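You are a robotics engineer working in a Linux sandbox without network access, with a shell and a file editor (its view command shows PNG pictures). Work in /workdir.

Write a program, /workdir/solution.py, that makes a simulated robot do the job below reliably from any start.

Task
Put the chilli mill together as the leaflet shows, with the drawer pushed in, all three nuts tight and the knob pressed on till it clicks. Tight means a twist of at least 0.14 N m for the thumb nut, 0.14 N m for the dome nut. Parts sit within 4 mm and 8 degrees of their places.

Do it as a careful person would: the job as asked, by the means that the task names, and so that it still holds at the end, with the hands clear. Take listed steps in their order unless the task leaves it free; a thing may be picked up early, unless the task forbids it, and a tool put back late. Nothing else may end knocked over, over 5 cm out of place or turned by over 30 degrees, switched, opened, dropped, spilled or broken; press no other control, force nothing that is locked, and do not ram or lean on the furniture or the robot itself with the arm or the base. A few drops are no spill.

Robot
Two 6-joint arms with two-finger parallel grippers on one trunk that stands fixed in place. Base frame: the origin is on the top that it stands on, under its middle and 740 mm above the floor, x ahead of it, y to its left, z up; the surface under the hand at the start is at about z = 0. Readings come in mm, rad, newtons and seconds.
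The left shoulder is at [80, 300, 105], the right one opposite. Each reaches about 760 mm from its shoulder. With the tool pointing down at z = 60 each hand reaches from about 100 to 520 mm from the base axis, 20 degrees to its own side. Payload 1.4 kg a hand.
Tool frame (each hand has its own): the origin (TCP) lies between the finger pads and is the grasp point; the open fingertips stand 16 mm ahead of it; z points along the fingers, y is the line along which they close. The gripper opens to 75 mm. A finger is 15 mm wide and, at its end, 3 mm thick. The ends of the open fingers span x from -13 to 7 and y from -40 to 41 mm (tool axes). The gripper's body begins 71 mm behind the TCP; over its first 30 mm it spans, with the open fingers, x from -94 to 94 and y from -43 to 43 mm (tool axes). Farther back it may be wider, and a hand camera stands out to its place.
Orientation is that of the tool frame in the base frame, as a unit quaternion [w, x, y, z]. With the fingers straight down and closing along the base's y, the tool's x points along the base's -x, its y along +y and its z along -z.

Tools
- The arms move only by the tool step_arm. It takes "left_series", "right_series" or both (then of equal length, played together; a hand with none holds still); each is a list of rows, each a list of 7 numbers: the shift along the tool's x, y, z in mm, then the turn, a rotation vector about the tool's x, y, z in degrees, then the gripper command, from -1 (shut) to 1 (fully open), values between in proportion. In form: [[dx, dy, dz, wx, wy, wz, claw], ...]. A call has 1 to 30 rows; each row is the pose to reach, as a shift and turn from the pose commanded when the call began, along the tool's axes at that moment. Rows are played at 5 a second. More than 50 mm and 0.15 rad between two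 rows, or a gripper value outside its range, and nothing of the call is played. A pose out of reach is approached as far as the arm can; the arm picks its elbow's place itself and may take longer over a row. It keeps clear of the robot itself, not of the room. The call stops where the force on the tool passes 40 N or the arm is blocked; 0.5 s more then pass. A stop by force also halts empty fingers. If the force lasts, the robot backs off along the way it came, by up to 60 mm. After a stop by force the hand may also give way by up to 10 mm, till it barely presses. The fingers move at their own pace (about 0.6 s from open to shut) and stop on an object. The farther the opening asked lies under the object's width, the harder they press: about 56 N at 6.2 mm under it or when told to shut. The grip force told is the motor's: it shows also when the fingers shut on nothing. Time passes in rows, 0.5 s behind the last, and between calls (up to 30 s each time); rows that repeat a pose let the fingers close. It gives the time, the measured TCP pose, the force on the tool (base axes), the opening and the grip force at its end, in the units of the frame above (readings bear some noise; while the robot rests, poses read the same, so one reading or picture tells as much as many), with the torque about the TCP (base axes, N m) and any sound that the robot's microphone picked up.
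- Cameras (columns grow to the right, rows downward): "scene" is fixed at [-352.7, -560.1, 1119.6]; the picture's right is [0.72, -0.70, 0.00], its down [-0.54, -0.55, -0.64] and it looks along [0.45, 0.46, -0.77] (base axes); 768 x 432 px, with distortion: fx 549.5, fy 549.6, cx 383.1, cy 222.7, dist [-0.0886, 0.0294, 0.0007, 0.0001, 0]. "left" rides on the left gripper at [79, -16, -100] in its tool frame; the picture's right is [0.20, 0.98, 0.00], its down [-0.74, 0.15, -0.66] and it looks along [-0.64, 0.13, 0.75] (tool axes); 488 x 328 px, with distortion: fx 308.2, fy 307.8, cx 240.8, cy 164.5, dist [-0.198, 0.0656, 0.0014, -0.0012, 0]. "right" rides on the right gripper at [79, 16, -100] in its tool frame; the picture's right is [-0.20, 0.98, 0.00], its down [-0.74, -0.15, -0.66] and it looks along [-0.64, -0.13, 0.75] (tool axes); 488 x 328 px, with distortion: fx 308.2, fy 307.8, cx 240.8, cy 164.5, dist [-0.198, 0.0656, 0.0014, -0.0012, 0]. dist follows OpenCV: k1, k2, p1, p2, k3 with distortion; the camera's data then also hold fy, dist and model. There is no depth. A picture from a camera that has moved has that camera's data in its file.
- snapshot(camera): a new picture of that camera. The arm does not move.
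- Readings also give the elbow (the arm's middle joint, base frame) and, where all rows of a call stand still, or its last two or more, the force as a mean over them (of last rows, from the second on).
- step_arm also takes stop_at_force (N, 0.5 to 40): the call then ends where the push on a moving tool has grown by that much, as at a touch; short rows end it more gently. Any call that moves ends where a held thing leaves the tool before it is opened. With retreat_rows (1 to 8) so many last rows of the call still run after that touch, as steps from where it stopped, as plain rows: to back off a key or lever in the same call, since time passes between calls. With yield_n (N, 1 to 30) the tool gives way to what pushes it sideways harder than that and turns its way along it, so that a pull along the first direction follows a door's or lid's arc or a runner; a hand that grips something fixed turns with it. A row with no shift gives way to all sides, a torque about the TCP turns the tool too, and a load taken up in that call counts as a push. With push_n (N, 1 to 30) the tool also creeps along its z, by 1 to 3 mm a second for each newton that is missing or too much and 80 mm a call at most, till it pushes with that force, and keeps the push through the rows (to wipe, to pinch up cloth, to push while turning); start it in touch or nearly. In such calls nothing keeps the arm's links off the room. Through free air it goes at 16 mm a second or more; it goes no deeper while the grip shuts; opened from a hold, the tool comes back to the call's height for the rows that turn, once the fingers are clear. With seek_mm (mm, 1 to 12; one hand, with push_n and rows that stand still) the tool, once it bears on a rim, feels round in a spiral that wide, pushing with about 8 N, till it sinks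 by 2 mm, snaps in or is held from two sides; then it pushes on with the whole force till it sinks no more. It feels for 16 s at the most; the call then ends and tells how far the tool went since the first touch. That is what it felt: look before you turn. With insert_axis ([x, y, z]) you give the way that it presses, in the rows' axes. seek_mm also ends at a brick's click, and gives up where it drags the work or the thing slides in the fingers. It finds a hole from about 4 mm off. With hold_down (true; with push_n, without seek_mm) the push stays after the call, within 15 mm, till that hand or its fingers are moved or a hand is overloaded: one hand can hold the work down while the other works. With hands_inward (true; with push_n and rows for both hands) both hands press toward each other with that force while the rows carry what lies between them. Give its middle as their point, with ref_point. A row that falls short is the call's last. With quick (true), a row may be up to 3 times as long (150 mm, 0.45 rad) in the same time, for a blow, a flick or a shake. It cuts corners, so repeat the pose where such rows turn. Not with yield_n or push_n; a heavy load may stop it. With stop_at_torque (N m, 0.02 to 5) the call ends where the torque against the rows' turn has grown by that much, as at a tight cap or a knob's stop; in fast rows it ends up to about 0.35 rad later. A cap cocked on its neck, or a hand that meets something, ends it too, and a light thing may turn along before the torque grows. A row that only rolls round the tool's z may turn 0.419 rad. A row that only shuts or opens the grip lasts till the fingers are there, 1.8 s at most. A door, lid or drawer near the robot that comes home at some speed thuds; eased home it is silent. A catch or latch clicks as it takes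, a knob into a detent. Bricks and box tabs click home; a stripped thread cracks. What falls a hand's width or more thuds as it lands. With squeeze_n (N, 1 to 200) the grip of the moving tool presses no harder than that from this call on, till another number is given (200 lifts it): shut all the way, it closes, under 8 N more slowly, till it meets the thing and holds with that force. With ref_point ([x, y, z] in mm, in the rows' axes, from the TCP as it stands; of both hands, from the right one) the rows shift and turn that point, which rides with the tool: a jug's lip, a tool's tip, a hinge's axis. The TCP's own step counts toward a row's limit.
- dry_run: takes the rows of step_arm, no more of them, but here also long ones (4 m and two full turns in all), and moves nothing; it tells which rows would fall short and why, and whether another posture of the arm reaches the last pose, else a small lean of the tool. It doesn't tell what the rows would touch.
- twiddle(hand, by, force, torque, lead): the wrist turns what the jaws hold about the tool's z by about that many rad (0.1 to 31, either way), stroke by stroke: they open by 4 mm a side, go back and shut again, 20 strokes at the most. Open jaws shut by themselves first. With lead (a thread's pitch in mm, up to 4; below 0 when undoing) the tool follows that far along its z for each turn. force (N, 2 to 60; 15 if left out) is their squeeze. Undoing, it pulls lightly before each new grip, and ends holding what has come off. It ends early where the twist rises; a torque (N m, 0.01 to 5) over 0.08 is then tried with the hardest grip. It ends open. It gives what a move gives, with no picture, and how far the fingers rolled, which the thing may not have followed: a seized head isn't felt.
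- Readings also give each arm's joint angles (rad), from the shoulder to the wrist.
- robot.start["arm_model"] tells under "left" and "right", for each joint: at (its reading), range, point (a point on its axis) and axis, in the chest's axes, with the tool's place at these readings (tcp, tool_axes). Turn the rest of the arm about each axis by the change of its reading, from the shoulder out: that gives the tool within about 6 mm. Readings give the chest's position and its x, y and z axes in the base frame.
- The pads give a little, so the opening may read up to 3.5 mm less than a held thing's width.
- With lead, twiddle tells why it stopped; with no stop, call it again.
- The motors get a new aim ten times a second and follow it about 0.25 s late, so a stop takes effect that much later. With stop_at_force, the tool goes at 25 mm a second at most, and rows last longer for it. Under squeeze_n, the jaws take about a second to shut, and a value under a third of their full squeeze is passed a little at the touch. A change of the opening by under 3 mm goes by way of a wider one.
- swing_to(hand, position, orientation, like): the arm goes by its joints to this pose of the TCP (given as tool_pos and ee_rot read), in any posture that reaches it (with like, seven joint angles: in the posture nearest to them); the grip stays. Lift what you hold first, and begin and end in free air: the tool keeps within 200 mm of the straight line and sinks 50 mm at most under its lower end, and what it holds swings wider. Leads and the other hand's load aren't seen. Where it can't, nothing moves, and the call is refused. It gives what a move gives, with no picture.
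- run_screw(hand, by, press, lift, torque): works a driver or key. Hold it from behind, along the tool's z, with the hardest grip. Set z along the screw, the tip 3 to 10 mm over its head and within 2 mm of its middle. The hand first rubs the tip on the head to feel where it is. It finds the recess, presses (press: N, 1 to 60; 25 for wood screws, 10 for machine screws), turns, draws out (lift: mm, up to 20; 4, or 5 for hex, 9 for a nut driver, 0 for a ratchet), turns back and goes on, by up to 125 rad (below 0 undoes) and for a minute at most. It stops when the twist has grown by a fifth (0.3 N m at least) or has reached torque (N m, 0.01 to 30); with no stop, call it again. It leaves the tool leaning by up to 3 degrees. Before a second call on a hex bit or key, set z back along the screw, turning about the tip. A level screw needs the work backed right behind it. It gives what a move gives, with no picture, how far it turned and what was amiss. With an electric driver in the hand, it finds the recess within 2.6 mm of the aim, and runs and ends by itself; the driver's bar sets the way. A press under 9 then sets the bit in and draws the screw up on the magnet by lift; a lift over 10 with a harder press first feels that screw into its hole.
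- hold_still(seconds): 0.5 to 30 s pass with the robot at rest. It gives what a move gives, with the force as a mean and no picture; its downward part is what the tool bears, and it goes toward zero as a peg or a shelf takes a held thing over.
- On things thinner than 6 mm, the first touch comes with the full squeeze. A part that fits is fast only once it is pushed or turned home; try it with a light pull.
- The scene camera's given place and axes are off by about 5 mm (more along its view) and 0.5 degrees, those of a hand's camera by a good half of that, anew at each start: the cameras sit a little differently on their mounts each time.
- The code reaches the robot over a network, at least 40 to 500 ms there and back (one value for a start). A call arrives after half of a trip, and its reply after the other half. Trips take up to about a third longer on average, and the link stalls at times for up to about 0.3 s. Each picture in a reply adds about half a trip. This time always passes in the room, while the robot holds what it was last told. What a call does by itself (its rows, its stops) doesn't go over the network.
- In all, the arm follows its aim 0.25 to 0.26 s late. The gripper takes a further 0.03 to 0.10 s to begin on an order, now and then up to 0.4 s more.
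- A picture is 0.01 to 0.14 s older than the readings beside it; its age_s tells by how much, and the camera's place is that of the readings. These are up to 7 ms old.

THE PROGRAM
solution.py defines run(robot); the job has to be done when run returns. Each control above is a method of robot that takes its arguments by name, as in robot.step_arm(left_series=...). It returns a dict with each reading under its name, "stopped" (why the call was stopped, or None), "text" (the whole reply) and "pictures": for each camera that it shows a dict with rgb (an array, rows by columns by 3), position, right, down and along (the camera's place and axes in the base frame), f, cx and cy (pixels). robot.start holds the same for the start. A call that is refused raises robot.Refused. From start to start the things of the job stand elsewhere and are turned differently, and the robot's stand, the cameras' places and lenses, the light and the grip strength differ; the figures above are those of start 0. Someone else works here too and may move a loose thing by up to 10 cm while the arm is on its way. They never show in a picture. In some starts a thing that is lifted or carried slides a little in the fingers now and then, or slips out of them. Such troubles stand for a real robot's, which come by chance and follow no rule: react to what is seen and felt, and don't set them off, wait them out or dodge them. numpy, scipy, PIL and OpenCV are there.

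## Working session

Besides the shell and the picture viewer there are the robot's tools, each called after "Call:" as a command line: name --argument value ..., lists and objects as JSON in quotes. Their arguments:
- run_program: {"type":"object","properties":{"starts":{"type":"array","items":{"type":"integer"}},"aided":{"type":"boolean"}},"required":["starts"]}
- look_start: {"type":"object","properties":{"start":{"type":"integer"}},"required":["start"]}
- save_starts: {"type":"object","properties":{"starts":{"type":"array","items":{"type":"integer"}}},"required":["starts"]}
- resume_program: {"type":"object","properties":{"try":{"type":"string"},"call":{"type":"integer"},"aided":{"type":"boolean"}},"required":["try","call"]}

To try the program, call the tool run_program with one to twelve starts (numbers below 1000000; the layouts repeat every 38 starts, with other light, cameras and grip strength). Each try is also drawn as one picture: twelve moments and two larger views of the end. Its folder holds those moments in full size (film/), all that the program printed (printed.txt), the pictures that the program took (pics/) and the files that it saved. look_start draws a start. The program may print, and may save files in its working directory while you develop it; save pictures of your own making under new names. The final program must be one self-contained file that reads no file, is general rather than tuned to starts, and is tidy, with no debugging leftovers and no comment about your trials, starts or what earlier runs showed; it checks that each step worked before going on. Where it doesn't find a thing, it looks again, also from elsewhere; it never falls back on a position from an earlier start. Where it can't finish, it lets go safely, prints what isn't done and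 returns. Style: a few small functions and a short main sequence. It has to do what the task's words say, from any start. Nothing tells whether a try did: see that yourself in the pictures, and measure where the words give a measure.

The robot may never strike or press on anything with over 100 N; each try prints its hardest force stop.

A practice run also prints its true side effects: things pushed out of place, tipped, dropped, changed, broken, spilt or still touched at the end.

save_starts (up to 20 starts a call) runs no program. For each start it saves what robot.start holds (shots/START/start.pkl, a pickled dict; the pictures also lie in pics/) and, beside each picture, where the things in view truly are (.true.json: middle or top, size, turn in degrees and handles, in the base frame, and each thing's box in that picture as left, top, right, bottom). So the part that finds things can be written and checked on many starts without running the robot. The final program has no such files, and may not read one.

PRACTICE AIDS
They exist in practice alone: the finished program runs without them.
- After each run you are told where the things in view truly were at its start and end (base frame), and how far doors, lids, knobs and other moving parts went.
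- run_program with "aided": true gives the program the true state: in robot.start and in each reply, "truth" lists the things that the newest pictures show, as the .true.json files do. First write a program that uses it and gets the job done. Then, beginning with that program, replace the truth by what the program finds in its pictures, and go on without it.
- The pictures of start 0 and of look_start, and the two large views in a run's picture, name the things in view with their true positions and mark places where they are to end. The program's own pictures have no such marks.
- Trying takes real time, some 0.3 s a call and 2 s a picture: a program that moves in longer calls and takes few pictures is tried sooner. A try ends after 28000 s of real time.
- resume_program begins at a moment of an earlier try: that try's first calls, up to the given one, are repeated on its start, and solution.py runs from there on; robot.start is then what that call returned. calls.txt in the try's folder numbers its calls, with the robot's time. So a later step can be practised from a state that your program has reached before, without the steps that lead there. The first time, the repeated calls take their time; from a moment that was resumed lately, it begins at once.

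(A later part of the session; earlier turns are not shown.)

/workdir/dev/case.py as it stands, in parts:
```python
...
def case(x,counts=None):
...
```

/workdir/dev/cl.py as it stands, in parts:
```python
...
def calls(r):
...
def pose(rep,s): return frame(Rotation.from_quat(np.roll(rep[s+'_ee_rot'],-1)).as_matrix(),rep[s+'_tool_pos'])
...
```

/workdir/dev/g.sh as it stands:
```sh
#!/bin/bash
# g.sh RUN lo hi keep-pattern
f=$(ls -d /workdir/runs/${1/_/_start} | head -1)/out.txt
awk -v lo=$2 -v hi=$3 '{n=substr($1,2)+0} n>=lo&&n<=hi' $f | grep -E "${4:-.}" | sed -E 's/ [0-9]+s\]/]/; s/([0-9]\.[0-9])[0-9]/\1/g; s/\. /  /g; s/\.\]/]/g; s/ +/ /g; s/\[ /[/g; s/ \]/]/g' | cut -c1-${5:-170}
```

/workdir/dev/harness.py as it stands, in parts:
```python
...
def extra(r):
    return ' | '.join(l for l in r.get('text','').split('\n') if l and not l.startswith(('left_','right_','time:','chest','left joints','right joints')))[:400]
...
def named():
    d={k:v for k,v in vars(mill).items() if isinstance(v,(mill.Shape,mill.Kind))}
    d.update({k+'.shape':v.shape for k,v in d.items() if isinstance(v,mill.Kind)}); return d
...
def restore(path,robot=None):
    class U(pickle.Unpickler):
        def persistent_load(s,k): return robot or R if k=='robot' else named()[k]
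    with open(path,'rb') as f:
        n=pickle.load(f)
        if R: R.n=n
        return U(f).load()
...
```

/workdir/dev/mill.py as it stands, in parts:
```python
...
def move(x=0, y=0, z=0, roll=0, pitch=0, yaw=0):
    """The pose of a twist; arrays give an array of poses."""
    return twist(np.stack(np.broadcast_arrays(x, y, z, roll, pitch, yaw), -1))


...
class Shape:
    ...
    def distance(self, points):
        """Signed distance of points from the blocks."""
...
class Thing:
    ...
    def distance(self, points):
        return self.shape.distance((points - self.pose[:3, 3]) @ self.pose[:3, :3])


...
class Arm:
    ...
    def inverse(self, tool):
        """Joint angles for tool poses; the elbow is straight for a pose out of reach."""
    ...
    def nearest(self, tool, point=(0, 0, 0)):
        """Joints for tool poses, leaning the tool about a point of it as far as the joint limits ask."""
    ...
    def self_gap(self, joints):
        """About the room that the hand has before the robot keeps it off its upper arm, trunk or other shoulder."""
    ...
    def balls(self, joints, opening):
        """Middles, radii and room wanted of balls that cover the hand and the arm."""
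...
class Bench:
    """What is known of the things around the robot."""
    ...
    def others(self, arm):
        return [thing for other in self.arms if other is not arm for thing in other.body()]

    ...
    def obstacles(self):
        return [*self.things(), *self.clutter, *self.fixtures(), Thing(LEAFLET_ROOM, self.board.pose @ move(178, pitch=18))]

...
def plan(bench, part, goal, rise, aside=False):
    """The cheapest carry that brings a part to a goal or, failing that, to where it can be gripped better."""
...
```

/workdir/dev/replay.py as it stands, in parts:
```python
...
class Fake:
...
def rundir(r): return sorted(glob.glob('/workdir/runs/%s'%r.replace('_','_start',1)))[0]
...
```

```bash
cd /workdir/dev; ./g.sh 018_19 452 480 '.' 200; python cl.py 018_19:452:474; python cl.py 018_14:390:421
```

```text
[452] sight right s51 l338 [-0.6 -0.1 0.1 0.0 -0.1 -0.2]
[452] fit crank s57 l417 [-1.8 1.1 2.2 -3.7 -1.4 -2.5] at [315.4 11.5 175.3] lean 1.0 yaw -1.4
[452] DONE 9 dome nut
[452] STEP 10 knob
[452] CHECKPOINT 10
[452] plan ['knob'] -> right 0.2 tilt 30 az 19
[454] text: every row is in reach
[458] sight right s85 l397 [-1.3 0.1 0.8 0.2 -0.4 -0.2]
[458] fit knob s69 l252 [-0.0 0.8 -0.1 0.0 0.3 0.6] at [239.8 -309.1 9.9] lean 0.4 yaw 112.7
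[458] approach ['knob'] -> True
[463] TROUBLE the right arm does not get to its place
[463] plan ['knob'] -> right 0.2 tilt 30 az 19
[464] text: every row is in reach
[468] sight right s60 l1589 [0.2 -1.2 0.7 0.2 0.3 -0.1]
[468] fit knob s78 l260 [-6.9 -2.8 0.4 -0.0 0.2 1.3] at [232.8 -312 10.3] lean 0.3 yaw 114.0
[468] approach ['knob'] -> True
[473] TROUBLE the right arm does not get to its place
[473] plan ['knob'] -> left 0.8 tilt 45 az -71
[475] text: every row is in reach
[479] sight left s82 l361 [-4.2 -2.5 -3.5 0.2 -0.5 -0.8]
[479] fit knob s61 l252 [-3.0 2.0 -0.5 -0.1 0.1 -0.6] at [229.7 -309.9 9.5] lean 0.2 yaw 113.3
[479] approach ['knob'] -> True
018_19
453 l 12 at [218.8 357.7 248.5] off [6.1 4.3 4.2] [-10   8 -15 -20 -30 -30] F [ 0.2 -0.4  2.5] w 37.9 slack 0.05 
455 r 2 at [306.3 -95.2 238.6] off [-1.3 -1.2 -1.3] [-2  2 -2 12  1  3] F [0.1 0.2 0.2] w 53.4 slack 0.63 
456 r 30 at [ 237.  -268.4   97.8] off [2.6 8.1 7.8] [ 10 -20 -24   3 -30 -25] F [0.1 0.6 0.8] w 53.4 slack 0.15 
457 r 4 at [ 230.9 -286.8   92.4] off [2.1 7.3 6.3] [ 11 -18 -21   7 -27 -10] F [-0.8  1.   1.1] w 53.4 slack 0.11 
459 r 5 at [ 224.1 -307.1   43.1] off [-7.7  4.5  7.9] [ 12 -29 -13  59 -24  23] F [-0.7  1.7  0.1] w 53.4 slack 0.32 
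460 r 2 at [ 227.3 -308.5   41.3] off [-15.    2.7   1.6] [  4 -27  14  50 -28  10] F [-2.   0.8  0.1] w 53.4 slack 0.33 
461 r 2 at [ 229.3 -308.5   38.4] off [-18.   -0.9  -1.1] [ -8 -14  19  49 -22 -11] F [-1.7 -1.1 -0.6] w 53.4 slack 0.32 
462 r 2 at [ 231.  -307.6   41. ] off [-18.1  -4.7  -3.3] [ 4  4 20 54 12 19] F [ 0.6  0.  -1.7] w 53.4 slack 0.32 
463 r 2 at [ 232.7 -307.1   42.1] off [-16.7  -0.4   0.1] [ -6 -24  19  51 -24  16] F [-2.1 -2.  -1. ] w 53.4 slack 0.32 
465 r 2 at [ 229.8 -308.    42.9] off [ 0.7 -0.4  1.8] [-3  0 -8  8  0  1] F [ 2.4  1.5 -0.7] w 53.4 slack 0.32 
466 r 30 at [ 267.1 -337.5  123.1] off [ 3.7 -5.8  0.5] [  2  16 -21  -7  24  25] F [1.7 0.2 1.2] w 53.4 slack 0.08 
467 r 4 at [ 224.6 -324.    92.1] off [-7.8  3.2  5.5] [ -1 -11 -11  49   2   1] F [1.3 0.3 1.4] w 53.4 slack 0.14 
469 r 5 at [ 223.4 -309.5   43.7] off [-6.1 -1.6  6.3] [-14 -12 -17  55   9 -20] F [-1.  -1.3  0.4] w 53.4 slack 0.38 
470 r 2 at [ 225.8 -309.4   43.7] off [-14.9  -0.4  -0.1] [-17 -18  13  51  17 -16] F [-0.8  0.1  0.2] w 53.4 slack 0.39 
471 r 2 at [ 228.2 -310.2   43.6] off [-16.5   0.1   0. ] [-19 -22  16  52  14   9] F [-1.5 -0.4  0.5] w 53.4 slack 0.40 
472 r 2 at [ 228.3 -309.2   43.2] off [-16.3   1.3  -0.1] [-16 -22  18  56  10 -25] F [-2.2  0.4 -0.8] w 53.4 slack 0.40 
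473 r 2 at [ 227.8 -310.3   42.5] off [-16.2   6.   -0.6] [  1 -19  20  55   2 -19] F [-0.2  1.4 -0.9] w 53.4 slack 0.40 
474 r 22 at [ 225.7 -354.9  252. ] off [ 6.5 -3.5  9. ] [-14  19 -44  -1 -14 -20] F [1.3 0.5 1.5] w 53.4 slack 0.03 
018_14
391 l 9 at [220.7 356.5 253.2] off [6.9 5.3 6.8] [ -7  14 -29 -16 -30 -27] F [ 0.4 -0.3  2.2] w 39.1 slack 0.04 
393 r 2 at [306.8   4.9 251.4] off [-2.3 -2.2 -6.2] [-1  0 12 10 -2  4] F [-0.9 -0.4 -1.2] w 53.6 slack 0.82 
394 r 13 at [ 253.  -232.3   95. ] off [-1.3 -6.1  2.1] [ -3   2 -15  23  32  13] F [1.6 1.2 0.3] w 53.6 slack 0.22 
396 r 6 at [ 239.4 -214.3   42.8] off [-8.8 -9.6  6.6] [-21 -36  -2  64  21 -16] F [-0.4 -1.2  1.5] w 53.6 slack 0.42 
397 r 2 at [ 242.  -210.4   41.9] off [-19.9 -11.   -2.3] [-14 -34  36  56  22  -6] F [-1.6 -0.9 -0.6] w 53.6 slack 0.44 
398 r 2 at [ 246.3 -211.1   42.2] off [-22.   -8.6  -2.1] [ -3 -29  31  62  21  13] F [-1.7  1.2 -1. ] w 53.6 slack 0.43 
399 r 2 at [ 246.8 -209.7   42.6] off [-21.6  -7.2  -5.4] [-14  -7  31  58  -3   2] F [-0.4  0.4 -1.2] w 53.6 slack 0.43 
400 r 2 at [ 247.2 -209.6   42.6] off [-21.   -7.7  -1.8] [ -4 -28  30  58  14  14] F [-1.6  0.1 -0.8] w 53.6 slack 0.43 
402 r 2 at [ 242.4 -212.2   43.3] off [-4.6 -2.8  0.3] [-11   0   1  23  -2  -3] F [ 1.9  0.6 -0.4] w 53.6 slack 0.42 
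403 r 30 at [ 231.2 -185.3  120.3] off [-6.4 -0.6  3.9] [ -3  -3 -18  38 -28  -2] F [0.8 0.1 0.7] w 53.6 slack 0.21 
404 r 3 at [ 218.7 -196.9   87.2] off [-13.   -5.8   5.7] [  7 -26  -5  68 -21  17] F [ 0.7 -0.3  1.4] w 53.6 slack 0.27 
406 r 5 at [ 221.8 -208.9   37.5] off [-14.5  -2.2   4.9] [ 22 -25  -6  78 -20  41] F [0.4 1.3 1.1] w 53.6 slack 0.52 
407 r 2 at [ 227.1 -207.7   39. ] off [-22.4  -7.7  -2.9] [ 20 -27  27  75 -25  41] F [-1.5 -0.4 -0.6] w 53.6 slack 0.53 
408 r 2 at [ 229.4 -207.8   39.3] off [-22.3  -7.4  -2.6] [ 16 -26  24  77 -29  40] F [-1.  -0.1 -1.2] w 53.6 slack 0.53 
409 r 2 at [ 229.1 -207.5   39.2] off [-11.6  -3.1   5.7] [  3 -24 -11  75 -26  40] F [0.4 0.7 0.6] w 53.6 slack 0.53 
410 r 2 at [ 229.8 -208.2   39.1] off [-14.5  -8.8   2.3] [ 17 -26  10  72   7  34] F [-1.8  0.4  0.1] w 53.6 slack 0.54 
412 r 2 at [ 224.8 -211.1   40.4] off [-5.5 -3.6  0.5] [ 2 -6  2 27 -3  4] F [ 1.3 -0.5 -0.1] w 53.6 slack 0.51 
413 r 30 at [ 223.2 -229.6   93. ] off [-16.1  -3.9   3.1] [  6 -12 -16  82  18  23] F [1.4 0.  1.5] w 53.6 slack 0.41 
414 r 2 at [ 226.8 -229.1   93.4] off [-12.5  -3.4   3.5] [  4 -11 -16  68  16  19] F [0.  0.  1.4] w 53.6 slack 0.42 
416 r 5 at [ 225.1 -219.6   41.8] off [-10.5  -3.6   7. ] [-14 -32 -14  78 -10 -12] F [ 0.3 -1.5  2.4] w 53.6 slack 0.54 
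417 r 2 at [ 228.4 -218.5   43. ] off [-21.6 -10.8  -4.8] [-17 -36  26  78  18  11] F [-2.6 -0.5 -1.7] w 53.6 slack 0.55 
418 r 2 at [ 228.1 -216.9   42.3] off [-11.9  -8.4   4.6] [-10 -40  -6  80  22  -8] F [ 0.4 -0.1  0.1] w 53.6 slack 0.55 
419 r 2 at [ 228.7 -218.8   41.4] off [-13.5  -6.8   4.6] [ -4 -40  -5  80  22  12] F [-1.   0.7  1. ] w 53.6 slack 0.55 
420 r 2 at [ 228.5 -217.9   41. ] off [-17.3  -9.3  -0.2] [-14 -37  11  79  18   6] F [-2.2 -0.8 -0.3] w 53.6 slack 0.55 
```

```bash
cd /workdir/dev; for r in 018_4 018_21 018_26 018_14 018_19; do echo == $r; ./g.sh $r 0 9999 'STEP|TROUBLE|DONE|STOP' 150; done; tail -n 3 ../runs/018_start*/printed.txt
```

```text
== 018_4
[18] STEP 1 spindle
[50] DONE 1 spindle
[50] STEP 2 burr ring
[83] DONE 2 burr ring
[83] STEP 3 hopper
[116] DONE 3 hopper
[116] STEP 6 lid
[150] DONE 6 lid
[150] STEP 7 spacer ring
[155] TROUBLE there is no free way for the right arm
[157] TROUBLE there is no free way for the right arm
[159] TROUBLE there is no free way for the right arm
== 018_21
[18] STEP 1 spindle
[42] DONE 1 spindle
[42] STEP 2 burr ring
[53] TROUBLE there is no free way for the right arm
[96] DONE 2 burr ring
[96] STEP 3 hopper
[136] DONE 3 hopper
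[136] STEP 6 lid
[166] DONE 6 lid
[166] STEP 7 spacer ring
[196] DONE 7 spacer ring
[196] STEP 8 crank
[205] TROUBLE the left arm does not get to its place
[205] TROUBLE no grip on the crank leads to its place
[205] TROUBLE no grip on the crank leads to its place
== 018_26
[17] STEP 1 spindle
[61] DONE 1 spindle
[61] STEP 2 burr ring
[160] TROUBLE the burr ring does not go down
[284] TROUBLE the burr ring does not go down
[337] DONE 2 burr ring
[337] STEP 3 hopper
[371] DONE 3 hopper
[371] STEP 6 lid
[410] DONE 6 lid
[410] STEP 7 spacer ring
[448] DONE 7 spacer ring
[448] STEP 8 crank
[478] DONE 8 crank
[478] STEP 9 dome nut
[594] STOP step_arm stopped in row 3 (left hand): the torque grew by the amount asked; the commanded pose is now the measured one
[605] STOP step_arm stopped in row 4 (left hand): the torque grew by the amount asked; the commanded pose is now the measured one
[612] DONE 9 dome nut
[612] STEP 10 knob
[622] TROUBLE the right arm does not get to its place
[637] TROUBLE the right arm does not get to its place
[682] TROUBLE the knob does not click
== 018_14
[18] STEP 1 spindle
[44] DONE 1 spindle
[44] STEP 2 burr ring
[79] DONE 2 burr ring
[79] STEP 3 hopper
[128] DONE 3 hopper
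[128] STEP 6 lid
[162] DONE 6 lid
[162] STEP 7 spacer ring
[188] DONE 7 spacer ring
[188] STEP 8 crank
[203] TROUBLE the crank is not in the fingers
[258] DONE 8 crank
[258] STEP 9 dome nut
[267] TROUBLE the dome nut is not in the fingers
[364] STOP step_arm stopped in row 16 (left hand): the held thing left the tool; the commanded pose is now the measured one
[366] STOP swing_to stopped (left hand): the held thing left the tool; the commanded pose is now the measured one
[376] STOP step_arm stopped in row 3 (left hand): the torque grew by the amount asked; the commanded pose is now the measured one
[383] STOP step_arm stopped in row 3 (left hand): the torque grew by the amount asked; the commanded pose is now the measured one
[390] DONE 9 dome nut
[390] STEP 10 knob
[400] TROUBLE the right arm does not get to its place
[410] TROUBLE the right arm does not get to its place
[420] TROUBLE the right arm does not get to its place
== 018_19
[18] STEP 1 spindle
[44] DONE 1 spindle
[44] STEP 2 burr ring
[102] DONE 2 burr ring
[102] STEP 3 hopper
[145] DONE 3 hopper
[145] STEP 6 lid
[190] DONE 6 lid
[190] STEP 7 spacer ring
[218] DONE 7 spacer ring
[218] STEP 8 crank
[258] TROUBLE the crank is not seen on its seat
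[301] DONE 8 crank
[301] STEP 9 dome nut
[435] STOP step_arm stopped in row 3 (left hand): the torque grew by the amount asked; the commanded pose is now the measured one
[445] STOP step_arm stopped in row 3 (left hand): the torque grew by the amount asked; the commanded pose is now the measured one
[452] DONE 9 dome nut
[452] STEP 10 knob
[463] TROUBLE the right arm does not get to its place
[473] TROUBLE the right arm does not get to its place
[529] TROUBLE the knob does not click
==> ../runs/018_start14/printed.txt <==
10 the right arm does not get to its place
10 the right arm does not get to its place
calls 420 sim 796 real 1757 cpu 94

==> ../runs/018_start19/printed.txt <==
10 the right arm does not get to its place
10 the knob does not click
calls 546 sim 879 real 2001 cpu 90

==> ../runs/018_start21/printed.txt <==
8 no grip on the crank leads to its place
8 no grip on the crank leads to its place
calls 205 sim 368 real 622 cpu 45

==> ../runs/018_start26/printed.txt <==
10 the right arm does not get to its place
10 the knob does not click
calls 698 sim 1134 real 2757 cpu 96

==> ../runs/018_start4/printed.txt <==
7 there is no free way for the right arm
7 there is no free way for the right arm
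calls 159 sim 245 real 413 cpu 43
```

```bash
cd /workdir/dev; cat > /tmp/q.py <<'E'
import sys; sys.path.insert(0,'/workdir/dev')
from cl import *
np.set_printoptions(precision=2)
for spec in sys.argv[1:]:
    r,lo,hi=spec.split(':'); L=calls(rundir(r)); b=Bench(Fake(L[0][2])); print(r, b.arms[1].limits, b.arms[1].lengths, b.arms[1].offset)
    for n in range(int(lo),int(hi)+1):
        name,k,rep,_=L[n]
        if name!='step_arm': continue
        s='left' if 'left_series' in k else 'right'; a=b.arms[s=='right']; P=pose(rep,s); q=a.inverse(P)
        print(n,s,q,'gap %.0f'%a.self_gap(q),'T',rep[s+'_wrist_torque'],'z',P[:3,2],'x',P[:3,0],H.extra(rep))
E
python /tmp/q.py 018_19:457:463 018_14:394:400 018_14:416:420 018_26:616:622 018_21:198:205; ls ../runs/018_start14 ../runs/018_start14/film
```

```text
018_19 (array([-2.8 , -3.11,  0.25, -1.3 , -1.54, -2.06]), array([2.8 , 0.49, 2.81, 1.78, 1.54, 2.06])) [264.05 252.28  74.06] [ 44.05  -0.06 166.32]
457 right [ 0.29 -1.82  1.93  1.67  0.46  1.87] gap 34 T [0.05, 0.0, 0.0] z [-0.06 -0.48 -0.88] x [-0.05  0.88 -0.47] 
459 right [ 0.19 -1.81  2.13  1.44  0.48  1.74] gap 18 T [0.01, 0.0, 0.0] z [-0.08 -0.48 -0.87] x [-0.08  0.88 -0.48] 
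460 right [ 0.18 -1.8   2.13  1.42  0.48  1.73] gap 20 T [0.05, 0.0, -0.02] z [-0.07 -0.48 -0.87] x [-0.08  0.88 -0.47] 
461 right [ 0.18 -1.78  2.13  1.41  0.49  1.74] gap 23 T [0.04, 0.09, 0.01] z [-0.08 -0.49 -0.87] x [-0.08  0.87 -0.49] 
462 right [ 0.18 -1.79  2.12  1.41  0.48  1.74] gap 24 T [-0.06, -0.01, -0.04] z [-0.06 -0.48 -0.87] x [-0.07  0.88 -0.48] 
463 right [ 0.18 -1.79  2.12  1.41  0.48  1.74] gap 25 T [0.02, 0.02, 0.0] z [-0.06 -0.48 -0.87] x [-0.07  0.88 -0.48] 
018_14 (array([-2.8 , -3.11,  0.25, -1.3 , -1.54, -2.06]), array([2.8 , 0.49, 2.81, 1.78, 1.54, 2.06])) [263.98 252.32  74.06] [ 43.99   0.01 166.25]
394 right [ 0.1  -1.77  1.89  1.56 -0.54 -1.74] gap 58 T [-0.02, -0.04, -0.04] z [-0.14  0.5  -0.85] x [ 0.2  -0.83 -0.52] 
396 right [ 0.19 -1.75  2.09  1.32 -0.55 -1.64] gap 44 T [-0.08, 0.04, 0.0] z [-0.17  0.5  -0.85] x [ 0.18 -0.83 -0.53] 
397 right [ 0.21 -1.74  2.09  1.3  -0.55 -1.62] gap 48 T [-0.07, 0.02, 0.0] z [-0.17  0.5  -0.85] x [ 0.19 -0.83 -0.53] 
398 right [ 0.2  -1.73  2.08  1.3  -0.56 -1.63] gap 51 T [-0.04, 0.05, -0.03] z [-0.17  0.51 -0.85] x [ 0.19 -0.83 -0.53] 
399 right [ 0.2  -1.73  2.07  1.3  -0.56 -1.63] gap 52 T [0.06, 0.02, 0.01] z [-0.17  0.51 -0.85] x [ 0.19 -0.82 -0.53] 
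400 right [ 0.2  -1.73  2.07  1.3  -0.56 -1.63] gap 52 T [-0.02, 0.04, -0.01] z [-0.17  0.51 -0.85] x [ 0.2  -0.82 -0.53] 
018_14 (array([-2.8 , -3.11,  0.25, -1.3 , -1.54, -2.06]), array([2.8 , 0.49, 2.81, 1.78, 1.54, 2.06])) [263.98 252.32  74.06] [ 43.99   0.01 166.25]
416 right [ 0.2  -2.02  2.27  1.11 -0.5  -1.05] gap 12 T [0.04, 0.05, 0.0] z [ 0.08  0.5  -0.86] x [-0.24 -0.83 -0.51] 
417 right [ 0.2  -2.01  2.27  1.1  -0.5  -1.05] gap 15 T [-0.04, 0.04, 0.0] z [ 0.09  0.51 -0.86] x [-0.23 -0.83 -0.51] 
418 right [ 0.21 -2.01  2.27  1.1  -0.5  -1.04] gap 15 T [-0.06, 0.01, 0.02] z [ 0.09  0.51 -0.86] x [-0.23 -0.83 -0.51] 
419 right [ 0.2  -2.01  2.27  1.1  -0.5  -1.05] gap 15 T [-0.04, 0.07, -0.05] z [ 0.09  0.51 -0.86] x [-0.24 -0.82 -0.51] 
420 right [ 0.2  -2.    2.27  1.09 -0.5  -1.05] gap 15 T [-0.04, 0.06, -0.05] z [ 0.08  0.51 -0.86] x [-0.24 -0.83 -0.51] 
018_26 (array([-2.8 , -3.11,  0.25, -1.3 , -1.54, -2.06]), array([2.8 , 0.49, 2.81, 1.78, 1.54, 2.06])) [264.08 252.23  74.04] [ 43.93  -0.01 166.3 ]
616 right [ 1.25 -1.95  2.02  1.22  0.37  0.93] gap 48 T [-0.04, 0.02, 0.02] z [ 0.42  0.13 -0.9 ] x [-0.87 -0.23 -0.44] 
618 right [ 1.19 -1.88  2.16  0.96  0.37  0.87] gap 55 T [-0.01, -0.04, -0.07] z [ 0.44  0.14 -0.88] x [-0.86 -0.21 -0.47] 
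619 right [ 1.17 -1.87  2.16  0.96  0.37  0.86] gap 58 T [-0.06, 0.06, -0.06] z [ 0.45  0.13 -0.88] x [-0.86 -0.21 -0.47] 
620 right [ 1.17 -1.86  2.17  0.95  0.37  0.85] gap 57 T [-0.03, 0.02, -0.03] z [ 0.45  0.12 -0.89] x [-0.86 -0.22 -0.46] 
621 right [ 1.16 -1.87  2.18  0.94  0.37  0.85] gap 57 T [-0.04, 0.0, -0.03] z [ 0.45  0.12 -0.89] x [-0.86 -0.22 -0.46] 
622 right [ 1.16 -1.87  2.18  0.94  0.37  0.85] gap 57 T [-0.03, 0.03, 0.02] z [ 0.45  0.12 -0.89] x [-0.86 -0.22 -0.47] 
018_21 (array([-2.8 , -3.11,  0.25, -1.3 , -1.54, -2.06]), array([2.8 , 0.49, 2.81, 1.78, 1.54, 2.06])) [264.05 252.18  74.03] [ 43.94  -0.02 166.31]
198 left [-0.59 -1.57  1.2   1.56  0.17  0.39] gap 127 T [-0.03, 0.0, -0.01] z [ 0.21 -0.34 -0.92] x [-0.49  0.78 -0.4 ] 
199 left [-1.48 -0.98  1.16  1.73 -0.14  0.36] gap 10 T [0.0, -0.05, -0.04] z [ 0.11  0.35 -0.93] x [0.27 0.89 0.36] 
201 left [-1.48 -0.96  1.33  1.54 -0.17  0.36] gap 5 T [-0.01, 0.41, 0.14] z [ 0.14  0.34 -0.93] x [0.26 0.89 0.37] 
202 left [-1.48 -0.96  1.33  1.54 -0.17  0.36] gap 5 T [0.02, 0.35, 0.18] z [ 0.13  0.34 -0.93] x [0.26 0.89 0.36] 
203 left [-1.48 -0.96  1.33  1.54 -0.17  0.36] gap 5 T [0.05, 0.43, 0.24] z [ 0.14  0.34 -0.93] x [0.26 0.89 0.37] 
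204 left [-1.48 -0.96  1.33  1.54 -0.17  0.35] gap 5 T [0.07, 0.48, 0.15] z [ 0.14  0.34 -0.93] x [0.26 0.89 0.37] 
205 left [-1.48 -0.96  1.33  1.54 -0.17  0.36] gap 4 T [0.07, 0.5, 0.27] z [ 0.14  0.34 -0.93] x [0.26 0.89 0.37] 
../runs/018_start14:
calls.txt
ck_1.pkl
ck_10.pkl
ck_2.pkl
ck_3.pkl
ck_6.pkl
ck_7.pkl
ck_8.pkl
ck_9.pkl
film
film.png
log.pkl
out.txt
ov
pics
printed.txt
solution.py

../runs/018_start14/film:
00_0s.png
01_38s.png
02_69s.png
03_116s.png
04_151s.png
05_212s.png
06_273s.png
07_361s.png
08_453s.png
09_589s.png
10_698s.png
11_796s.png
```

```bash
cd /workdir/dev; ./g.sh 018_4 150 160 '.' 200; python cl.py 018_4:148:160; ./g.sh 018_21 42 56 '.' 200;  python cl.py 018_21:42:56; ./g.sh 018_26 61 165 'load|TROUBLE|plan' 200
```

```text
[150] sight left s62 l1395 [-0.2 0.6 -0.2 -0.0 -0.0 -0.1]
[150] fit lid s48 l479 [-0.7 0.8 -0.0 -1.5 -1.8 -0.0] at [315.0 110.5 142.3] lean 2.4 yaw -0.0
[150] RELEASED lid spindle[315 110 137] y-94 t0 ring[315 110 91] y180 t0 hopper[315 110 119] y-90 t0 lid[315 110 153] y-87 t0
[150] DONE 6 lid
[150] STEP 7 spacer ring
[150] CHECKPOINT 7
[150] plan ['spacer ring'] -> right 0.6 tilt 38 az 60
[152] text: right hand would fall short: row 8 (row 8: the arm would meet the robot's body; short by 8.0 mm and 0.15 rad; no clear posture reaches the last pose from here; it does with the tool turned
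[152] plan ['spacer ring'] -> right 0.7 tilt 38 az 60
[153] text: right hand would fall short: row 7, 8 (row 7: the arm would meet the robot's body; short by 26.0 mm and 0.0 rad; no clear posture reaches the last pose from here; it does with the tool tur
[153] plan ['spacer ring'] -> right 0.8 tilt 38 az 60
[154] text: every row is in reach
[155] TROUBLE there is no free way for the right arm
[155] plan ['spacer ring'] -> right 0.8 tilt 38 az 60
[156] text: every row is in reach
[157] TROUBLE there is no free way for the right arm
[157] plan ['spacer ring'] -> right 0.8 tilt 38 az 60
[158] text: every row is in reach
[159] TROUBLE there is no free way for the right arm
018_4
148 l 2 at [313.  103.7 176.5] off [-0.8  0.7 -3.4] [2 5 5 2 4 2] F [-0.3  1.  -0.8] w 37.4 slack 0.51 
149 l 4 at [292.  127.8 203.5] off [ 3.6 -1.9 -8. ] [-10  21  11 -16 -24 -14] F [ 0.7 -0.9 -1.1] w 37.4 slack 0.40 
151 l 11 at [218.4 362.8 258.9] off [ 5.9 -3.  -5.3] [-17   7  21 -20  16  12] F [ 0.1 -0.6 -2.1] w 37.4 slack 0.05 
155 r 2 at [ 217.6 -350.7  245.3] off [-3.8  1.5 -4.5] [ 0  2 12 14 -3 -8] F [-0.2 -1.8 -1.8] w 60.1 slack 0.04 
157 r 2 at [ 217.6 -350.6  245.4] off [-0.   0.1  0.4] [-2  1 -2  1 -3 -1] F [ 0.5 -0.1 -0.5] w 60.1 slack 0.04 
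159 r 2 at [ 217.6 -350.5  245.4] off [-0.   0.1  0.3] [ 1  0 -2  1  0  1] F [-0.8 -0.4  0.7] w 60.1 slack 0.04 
[42] sight left s79 l725 [-0 0.7 0.7 -0.0 0.0 -0.1]
[42] fit spindle s49 l729 [0.0 0.6 0.1 -0.1 0.3 -2] at [315.2 110.5 76.1] lean 0.4 yaw -2.0
[42] RELEASED spindle spindle[315 110 137] y-94 t0
[42] DONE 1 spindle
[42] STEP 2 burr ring
[42] CHECKPOINT 2
[42] plan ['burr ring'] -> right 3.4 tilt 38 az 90
[44] text: every row is in reach
[47] sight right s59 l2787 [-11.0 -4.3 -7.1 -0.7 -0.6 0.8]
[47] fit burr ring s61 l441 [0.4 -0.0 0.6 0.3 -0.2 -0.4] at [181.4 191.9 10.6] lean 0.4 yaw 132.6
[47] approach ['burr ring'] -> True
[49] settle 2 miss [-0.4 0.4 0.1] slack 0.9
[50] sight right s63 l2064 [1.6 0.6 -1.1 -0.3 0.1 0.2]
[50] fit burr ring s65 l569 [0.8 1.8 0.2 0.3 -0.2 -0.0] at [182.3 193.8 10.5] lean 0.4 yaw 132.5
[53] sight right s65 l2512 [-1.6 0.7 -0.9 -0.2 -0.2 -0.2]
[53] fit burr ring s58 l544 [0.3 0.0 -0.1 0.0 -0.0 0.1] at [181.4 190.7 36.3] lean 0.6 yaw 132.3
[53] load burr ring [-134.0 80.7 26.3 -0.3 0.7 132.2] spindle[315 110 137] y-94 t0
[53] TROUBLE there is no free way for the right arm
[55] sight right s51 l1353 [-0.8 0.0 -1.0 -0.1 -0.1 0.1]
[55] fit burr ring s59 l541 [0 -0.0 0.0 0.0 -0.2 0.1] at [259.8 -72.3 29.5] lean 1.6 yaw 90.6
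[55] load burr ring [-55.7 -182.3 19.5 0.0 1.8 90.6] spindle[315 110 137] y-94 t0
018_21
43 l 11 at [220.8 360.5 257.2] off [5.8 3.  5.8] [-16   3 -17 -20 -27 -24] F [ 0.8 -0.3  1.6] w 25.8 slack 0.05 
45 r 2 at [ 217.8 -359.7  245.9] off [-2.7  0.7 -3.4] [ 2 -1 12  7  5  7] F [ 0.4  0.3 -1.5] w 62.1 slack 0.05 
46 r 28 at [160.2 160.5  71.6] off [-2.3 -3.6  9.9] [  1 -24  -4  26  -9  -7] F [0.4 0.  0.7] w 62.1 slack 0.85 
48 r 5 at [187.1 181.   44.8] off [ -2.  -10.2   4.5] [  7 -29  24  25  22  11] F [-0.3 -2.9 -1.1] w 62.1 slack 0.99 
49 r 2 at [186.9 182.5  40.7] off [ -1.6 -10.2   3.5] [  7 -25  21  24  19 -17] F [ 0.4 -3.2  0.7] w 62.1 slack 0.99 
51 r 2 at [186.8 183.1  41.8] off [-0.8 -1.5 -3.1] [ 2  4  3  2  1 -5] F [-0.2 -1.5  0.5] w 35.2 slack 0.99 
52 r 4 at [187.  181.6  68.4] off [ -0.3  -3.7 -26.1] [ 0 45 16 -6  0 -3] F [-1.1 -0.2 -2.6] w 35.2 slack 0.88 
54 r 14 at [261.4 -80.8  56.1] off [-3.6 -1.   4.5] [  6  -9 -15  35  -7  -8] F [-0.1  0.5  0.4] w 35.2 slack 0.85 
56 r 3 at [262.3 -82.9  38.5] off [-6.2  1.5  4.2] [  9 -16  -9  29 -24 -13] F [-0.1  0.3  0.9] w 35.2 slack 0.79 
[61] plan ['burr ring'] -> right 1.6 tilt 38 az -0
[75] load burr ring [-178.7 158.5 29.3 0.6 0.2 30.8] spindle[315 -90 137] y-93 t0
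[77] load burr ring [-1.7 4.4 206.7 0.5 -1.1 -89] spindle[315 -90 137] y-93 t0 ring[310 -84 227] y-179 t2
[82] load burr ring [2.5 -0.8 195.2 0.0 -0.7 -90.1] spindle[315 -90 137] y-93 t0 ring[314 -90 215] y180 t1
[84] load burr ring [-0.2 0.7 195.0 -0.2 -0.2 -90.2] spindle[315 -90 137] y-93 t0 ring[312 -88 215] y-180 t0
[88] load burr ring [2.0 -1.8 82.7 0.3 -1.1 -89.9] spindle[315 -90 137] y-93 t0 ring[314 -92 102] y-179 t1
[94] load burr ring [0.5 0.1 84.2 0.0 0.1 -90.3] spindle[315 -90 137] y-93 t0 ring[313 -90 104] y-179 t1
[97] load burr ring [5.4 2.5 82.6 2.8 -0.9 -88.6] spindle[314 -91 137] y-93 t1 ring[319 -88 102] y-179 t2
[99] load burr ring [0.5 -1.7 82.5 0.2 -0.1 -89.6] spindle[315 -90 137] y-93 t0 ring[314 -91 102] y179 t1
[105] load burr ring [1.8 -0.0 83.9 0.2 0.0 -90.6] spindle[315 -90 137] y-93 t0 ring[314 -90 104] y179 t1
[107] load burr ring [1.7 0.2 83.8 0.1 0.0 -90.4] spindle[315 -90 137] y-93 t0 ring[314 -89 104] y179 t1
[113] load burr ring [-0.3 -0.4 83.0 -0.1 -0.0 -89.8] spindle[315 -90 137] y-93 t0 ring[312 -90 103] y180 t2
[116] load burr ring [3.7 3.4 80.4 2.0 -0.2 -89.4] spindle[315 -89 137] y-96 t1 ring[317 -86 100] y179 t1
[122] load burr ring [0.4 0.1 82.3 -0.1 -0.0 -89.6] spindle[315 -89 137] y-96 t0 ring[314 -89 102] y179 t1
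[125] load burr ring [3.8 2.5 80.0 2.1 -0.7 -90.5] spindle[316 -90 137] y-98 t1 ring[318 -87 99] y179 t1
[130] load burr ring [1.5 0.0 83.3 0.0 -0.3 -89.5] spindle[315 -90 137] y-98 t0 ring[315 -89 103] y179 t1
[134] load burr ring [2 -1.8 83.7 0.0 -0.2 -90.4] spindle[315 -90 137] y-98 t0 ring[315 -91 103] y178 t1
[137] load burr ring [1.3 0.0 83.0 0.1 -0.0 -90.4] spindle[315 -90 137] y-98 t0 ring[314 -89 103] y179 t1
[140] load burr ring [2.9 3.4 79.7 1.5 -0.1 -89.6] spindle[316 -89 137] y-103 t1 ring[317 -86 99] y179 t0
[145] load burr ring [0.8 0.0 82.9 -0.2 -0.2 -89.4] spindle[315 -89 137] y-103 t0 ring[314 -89 102] y179 t1
[148] load burr ring [4.0 2.9 80.1 2.0 -0.8 -90.2] spindle[317 -89 137] y-102 t1 ring[318 -86 99] y179 t1
[151] load burr ring [3.3 -1.6 82.8 -0.1 -0.4 -90.2] spindle[315 -89 137] y-102 t0 ring[316 -91 103] y179 t1
[157] load burr ring [0.6 0.0 83.4 -0.0 -0.2 -89.6] spindle[315 -89 137] y-102 t0 ring[313 -89 103] y179 t1
[160] load burr ring [2.8 3.5 79.8 1.3 -0.1 -89.7] spindle[317 -89 137] y-103 t1 ring[317 -85 99] y179 t0
[160] TROUBLE the burr ring does not go down
[163] load burr ring [54.1 175.9 20.5 -0.9 0.2 -60.6] spindle[315 -89 137] y-103 t0
```

```bash
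cd /workdir/dev; ./g.sh 018_26 165 340 'load|TROUBLE|plan' 120 | sed 's/load burr ring//; s/spindle.*ring/ring/'; python cl.py 018_26:95:98 018_26:114:117; ./g.sh 018_19 44 102 'load|TROUBLE|plan' 120 | sed 's/load burr ring//; s/spindle.*ring/ring/'
```

```text
[169]  [49.6 181.2 5.9 0.1 -0.0 -59.4] spindle[315 -89 137] y-103 t0
[173] plan ['burr ring'] -> right 1.6 tilt 38 az -0
[190]  [46.6 180.8 24.8 -0.9 0.3 -60.0] spindle[315 -89 137] y-103 t0
[192]  [-2.6 2.4 211.0 -0.1 1.4 -89.3] ring[311 -87 231] y-180 t1
[196]  [0.1 -1.6 193.9 -0.4 -0.2 -90.1] ring[314 -91 213] y179 t1
[202]  [1.7 -0.3 85.3 0.3 -0.2 -89.3] ring[317 -90 104] y180 t1
[208]  [1.1 -0.8 83.9 0.0 -0.0 -89.6] ring[316 -91 103] y179 t1
[213]  [1.4 -0.5 83.4 0.2 0.0 -89.3] ring[316 -90 102] y179 t1
[216]  [0.5 -0.1 83.7 -0.3 -0.1 -90.3] ring[315 -89 103] y178 t1
[219]  [3.5 3.5 80.4 2.6 -1.1 -90.6] ring[318 -86 99] y178 t2
[225]  [0.5 -0.2 82.7 -0.3 0.0 -89.4] ring[314 -89 102] y179 t1
[228]  [3.9 3.2 80.0 2.4 -0.8 -90.5] ring[318 -86 99] y178 t1
[234]  [2.6 1.7 84.4 0.7 -0.2 -89.3] ring[316 -88 104] y179 t1
[240]  [1.4 -1.4 82.1 0.2 -0.2 -90.4] ring[313 -91 102] y178 t1
[246]  [0.9 -0.0 84.5 0.1 0.2 -89.9] ring[313 -89 105] y179 t1
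[249]  [4.0 3.1 79.7 1.7 -0.4 -89.9] ring[318 -86 99] y179 t0
[252]  [1.3 -1.0 82.9 -0.4 -0.4 -89.7] ring[314 -90 103] y179 t2
[256]  [1.6 -1.0 82.8 -0.1 -0.2 -90.1] ring[314 -90 103] y178 t2
[259]  [1.9 -0.5 83.9 0.3 -0.1 -90.4] ring[314 -90 104] y178 t1
[265]  [-0.3 -1.9 81.7 -0.3 0.1 -89.0] ring[311 -91 102] y179 t2
[268]  [4.6 3.9 79.2 1.7 -0.9 -90.8] ring[316 -85 99] y178 t0
[274]  [-0.4 0.2 83.1 -0.1 0.0 -89.9] ring[311 -89 103] y179 t2
[277]  [3.6 3.5 79.7 1.8 -0.7 -90.1] ring[317 -86 99] y179 t1
[281]  [0.5 -0.0 84.2 0.0 -0.0 -89.7] ring[313 -89 104] y179 t1
[284]  [4.5 2.9 80 1.6 -0.5 -90.5] ring[319 -86 99] y178 t0
[284] TROUBLE the burr ring does not go down
[287]  [51.5 172.4 19.8 -1.2 -0.2 -59.9] spindle[316 -89 137] y-103 t0
[293]  [48.5 180.8 6.2 -0.8 0.3 -60.4] spindle[316 -89 137] y-103 t0
[297] plan ['burr ring'] -> right 1.6 tilt 38 az -0
[314]  [47.2 181.8 28.0 -0.6 0.2 -60.4] spindle[316 -89 137] y-103 t0
[316]  [-6.3 3.9 215.2 -0.2 1.1 -89.3] ring[307 -85 235] y180 t0
[320]  [0.7 0.1 196.6 0.6 -0.1 -90.1] ring[315 -89 216] y179 t1
[325]  [3.1 -0.9 84.0 0.1 -0.2 -90.4] ring[319 -91 103] y179 t1
[329]  [1.4 -0.5 84.4 0.1 -0.2 -89.7] ring[316 -90 103] y179 t1
[331]  [1.0 0.7 84.1 0.4 -0.0 -89.9] ring[316 -89 103] y179 t0
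[334]  [1.3 -0.0 72.1 0.3 -1.1 -89.9] ring[316 -90 91] y179 t1
[337] plan ['hopper'] -> right 0.2 tilt 30 az 30
018_26
95 r 30 at [317.  -92.1 118.5] off [ 2.5 -0.7 14.4] [  0 -24 -24  20  15   0] F [-1.7  0.3  6.9] w 35.3 slack 0.77 
96 r 3 at [317.1 -92.  118.5] off [ 2.6 -0.3 13.5] [  0 -20 -26  20  11  -6] F [-1.7  1.1  8.2] w 35.3 slack 0.77 
98 r 2 at [312.8 -93.8 119.7] off [ 0.2 -5.2 -3.4] [ -3 -16  32 -23  14 -15] F [-1.4 -2.2 -2.4] w 35.3 slack 0.69 
018_26
114 r 30 at [315.5 -89.8 116.8] off [ 2.4  0.4 11.1] [  2 -10 -29  23  13   2] F [-0.1  0.3  4.5] w 35.3 slack 0.74 
115 r 2 at [315.5 -89.8 116.8] off [ 2.4  0.4 11.1] [  2 -10 -29  23  13   2] F [0.  0.4 5.3] w 35.3 slack 0.74 
117 r 2 at [312.1 -92.4 118.3] off [-1.9 -2.5 -4. ] [  2 -11  27 -18   5  -8] F [-1.8 -2.4 -2.1] w 35.3 slack 0.68 
[44] plan ['burr ring'] -> right 2.0 tilt 38 az 90
[55]  [-119.7 103.1 26.8 -0.8 -0.8 128.4] spindle[315 10 137] y-89 t0
[57]  [2.0 -6.9 204.5 1.0 4.8 177.9] ring[318 5 223] y87 t3
[63]  [-1.0 0.4 192.5 -0.2 -0.4 -179.7] ring[315 12 211] y90 t0
[69]  [0.5 -0.3 81.6 -0.2 -1.5 179.9] ring[316 10 100] y89 t1
[72]  [3.7 0.1 80.4 -1.4 -2.0 179.7] ring[320 10 99] y89 t1
[78]  [4.2 2.3 85.7 -0.9 -1.0 179.7] ring[320 11 104] y89 t1
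[84]  [3.1 0.0 83.3 -0.8 -0.2 179.3] ring[319 9 102] y89 t1
[90]  [1.0 0.7 84.6 -0.3 -0.6 179.7] ring[317 9 103] y90 t1
[96]  [0.9 0.2 82.9 -0.1 -0.1 179.9] ring[317 9 102] y90 t1
[99]  [0.6 0.1 74.6 1.4 0.1 179.5] ring[316 11 93] y90 t1
[102] plan ['hopper'] -> right 0.4 tilt 38 az 30
```

```bash
cd /workdir/dev; cat > /tmp/r.py <<'E'
import sys; sys.path.insert(0,'/workdir/dev')
from cl import *
L=calls(rundir('018_4')); b=H.restore(rundir('018_4')+'/ck_7.pkl',Fake(L[0][2]))
for a in b.arms: a.read=a.inverse(pose(L[155][2],a.side))
p=[p for p in b.loose if p.kind is SPACER][0]; print(p.pose[:3,3],b.case.pose[:3,3])
goal=b.case.pose@move(z=153.3)
for i in range(3):
    c=plan(b,p,goal,45); p.failed.append((c,BLOCKED,9)); a=c.arm; a.opening=60
    q=a.nearest(move(z=15) @ p.pose @ c.tool @ move(z=-40)); print(c.cost,a.side,q,(p.pose@c.tool)[:3,2],a.self_gap(q))
    pts,r,room=a.balls(q,60)
    for t in b.obstacles()+b.others(a):
        d=(t.distance(pts)-r)
        if d.min()<20: print('   ',[k for k,v in H.named().items() if v is t.shape],t.pose[:3,3],d.min(),d.argmin(),len(pts))
E
python /tmp/r.py
```

```text
[128.  227.    0.5] [315.5 110.   10. ]
0.5704059468362712 right [ 1.27 -0.81  0.84  1.23 -0.61 -0.99] [-0.44  0.42 -0.79] 42.495299393384926
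    ['CASE'] [315.5 110.   10. ] 17.23295997678253 83 95
    ['ARM_FOOT'] [  60.  -300.1    0. ] 15.778617453191423 87 95
0.708045095190864 right [ 1.29 -0.91  1.02  1.04 -0.53 -0.79] [-0.36  0.49 -0.79] 42.57814761617226
    ['ARM_FOOT'] [  60.  -300.1    0. ] 15.493385564152042 87 95
0.805877040144924 right [ 1.26 -0.67  0.57  1.47 -0.66 -1.21] [-0.5   0.34 -0.79] 41.11864443201807
    ['CASE'] [315.5 110.   10. ] -1.2992329970122984 83 95
    ['ARM_FOOT'] [  60.  -300.1    0. ] 17.55287374231508 87 95
```

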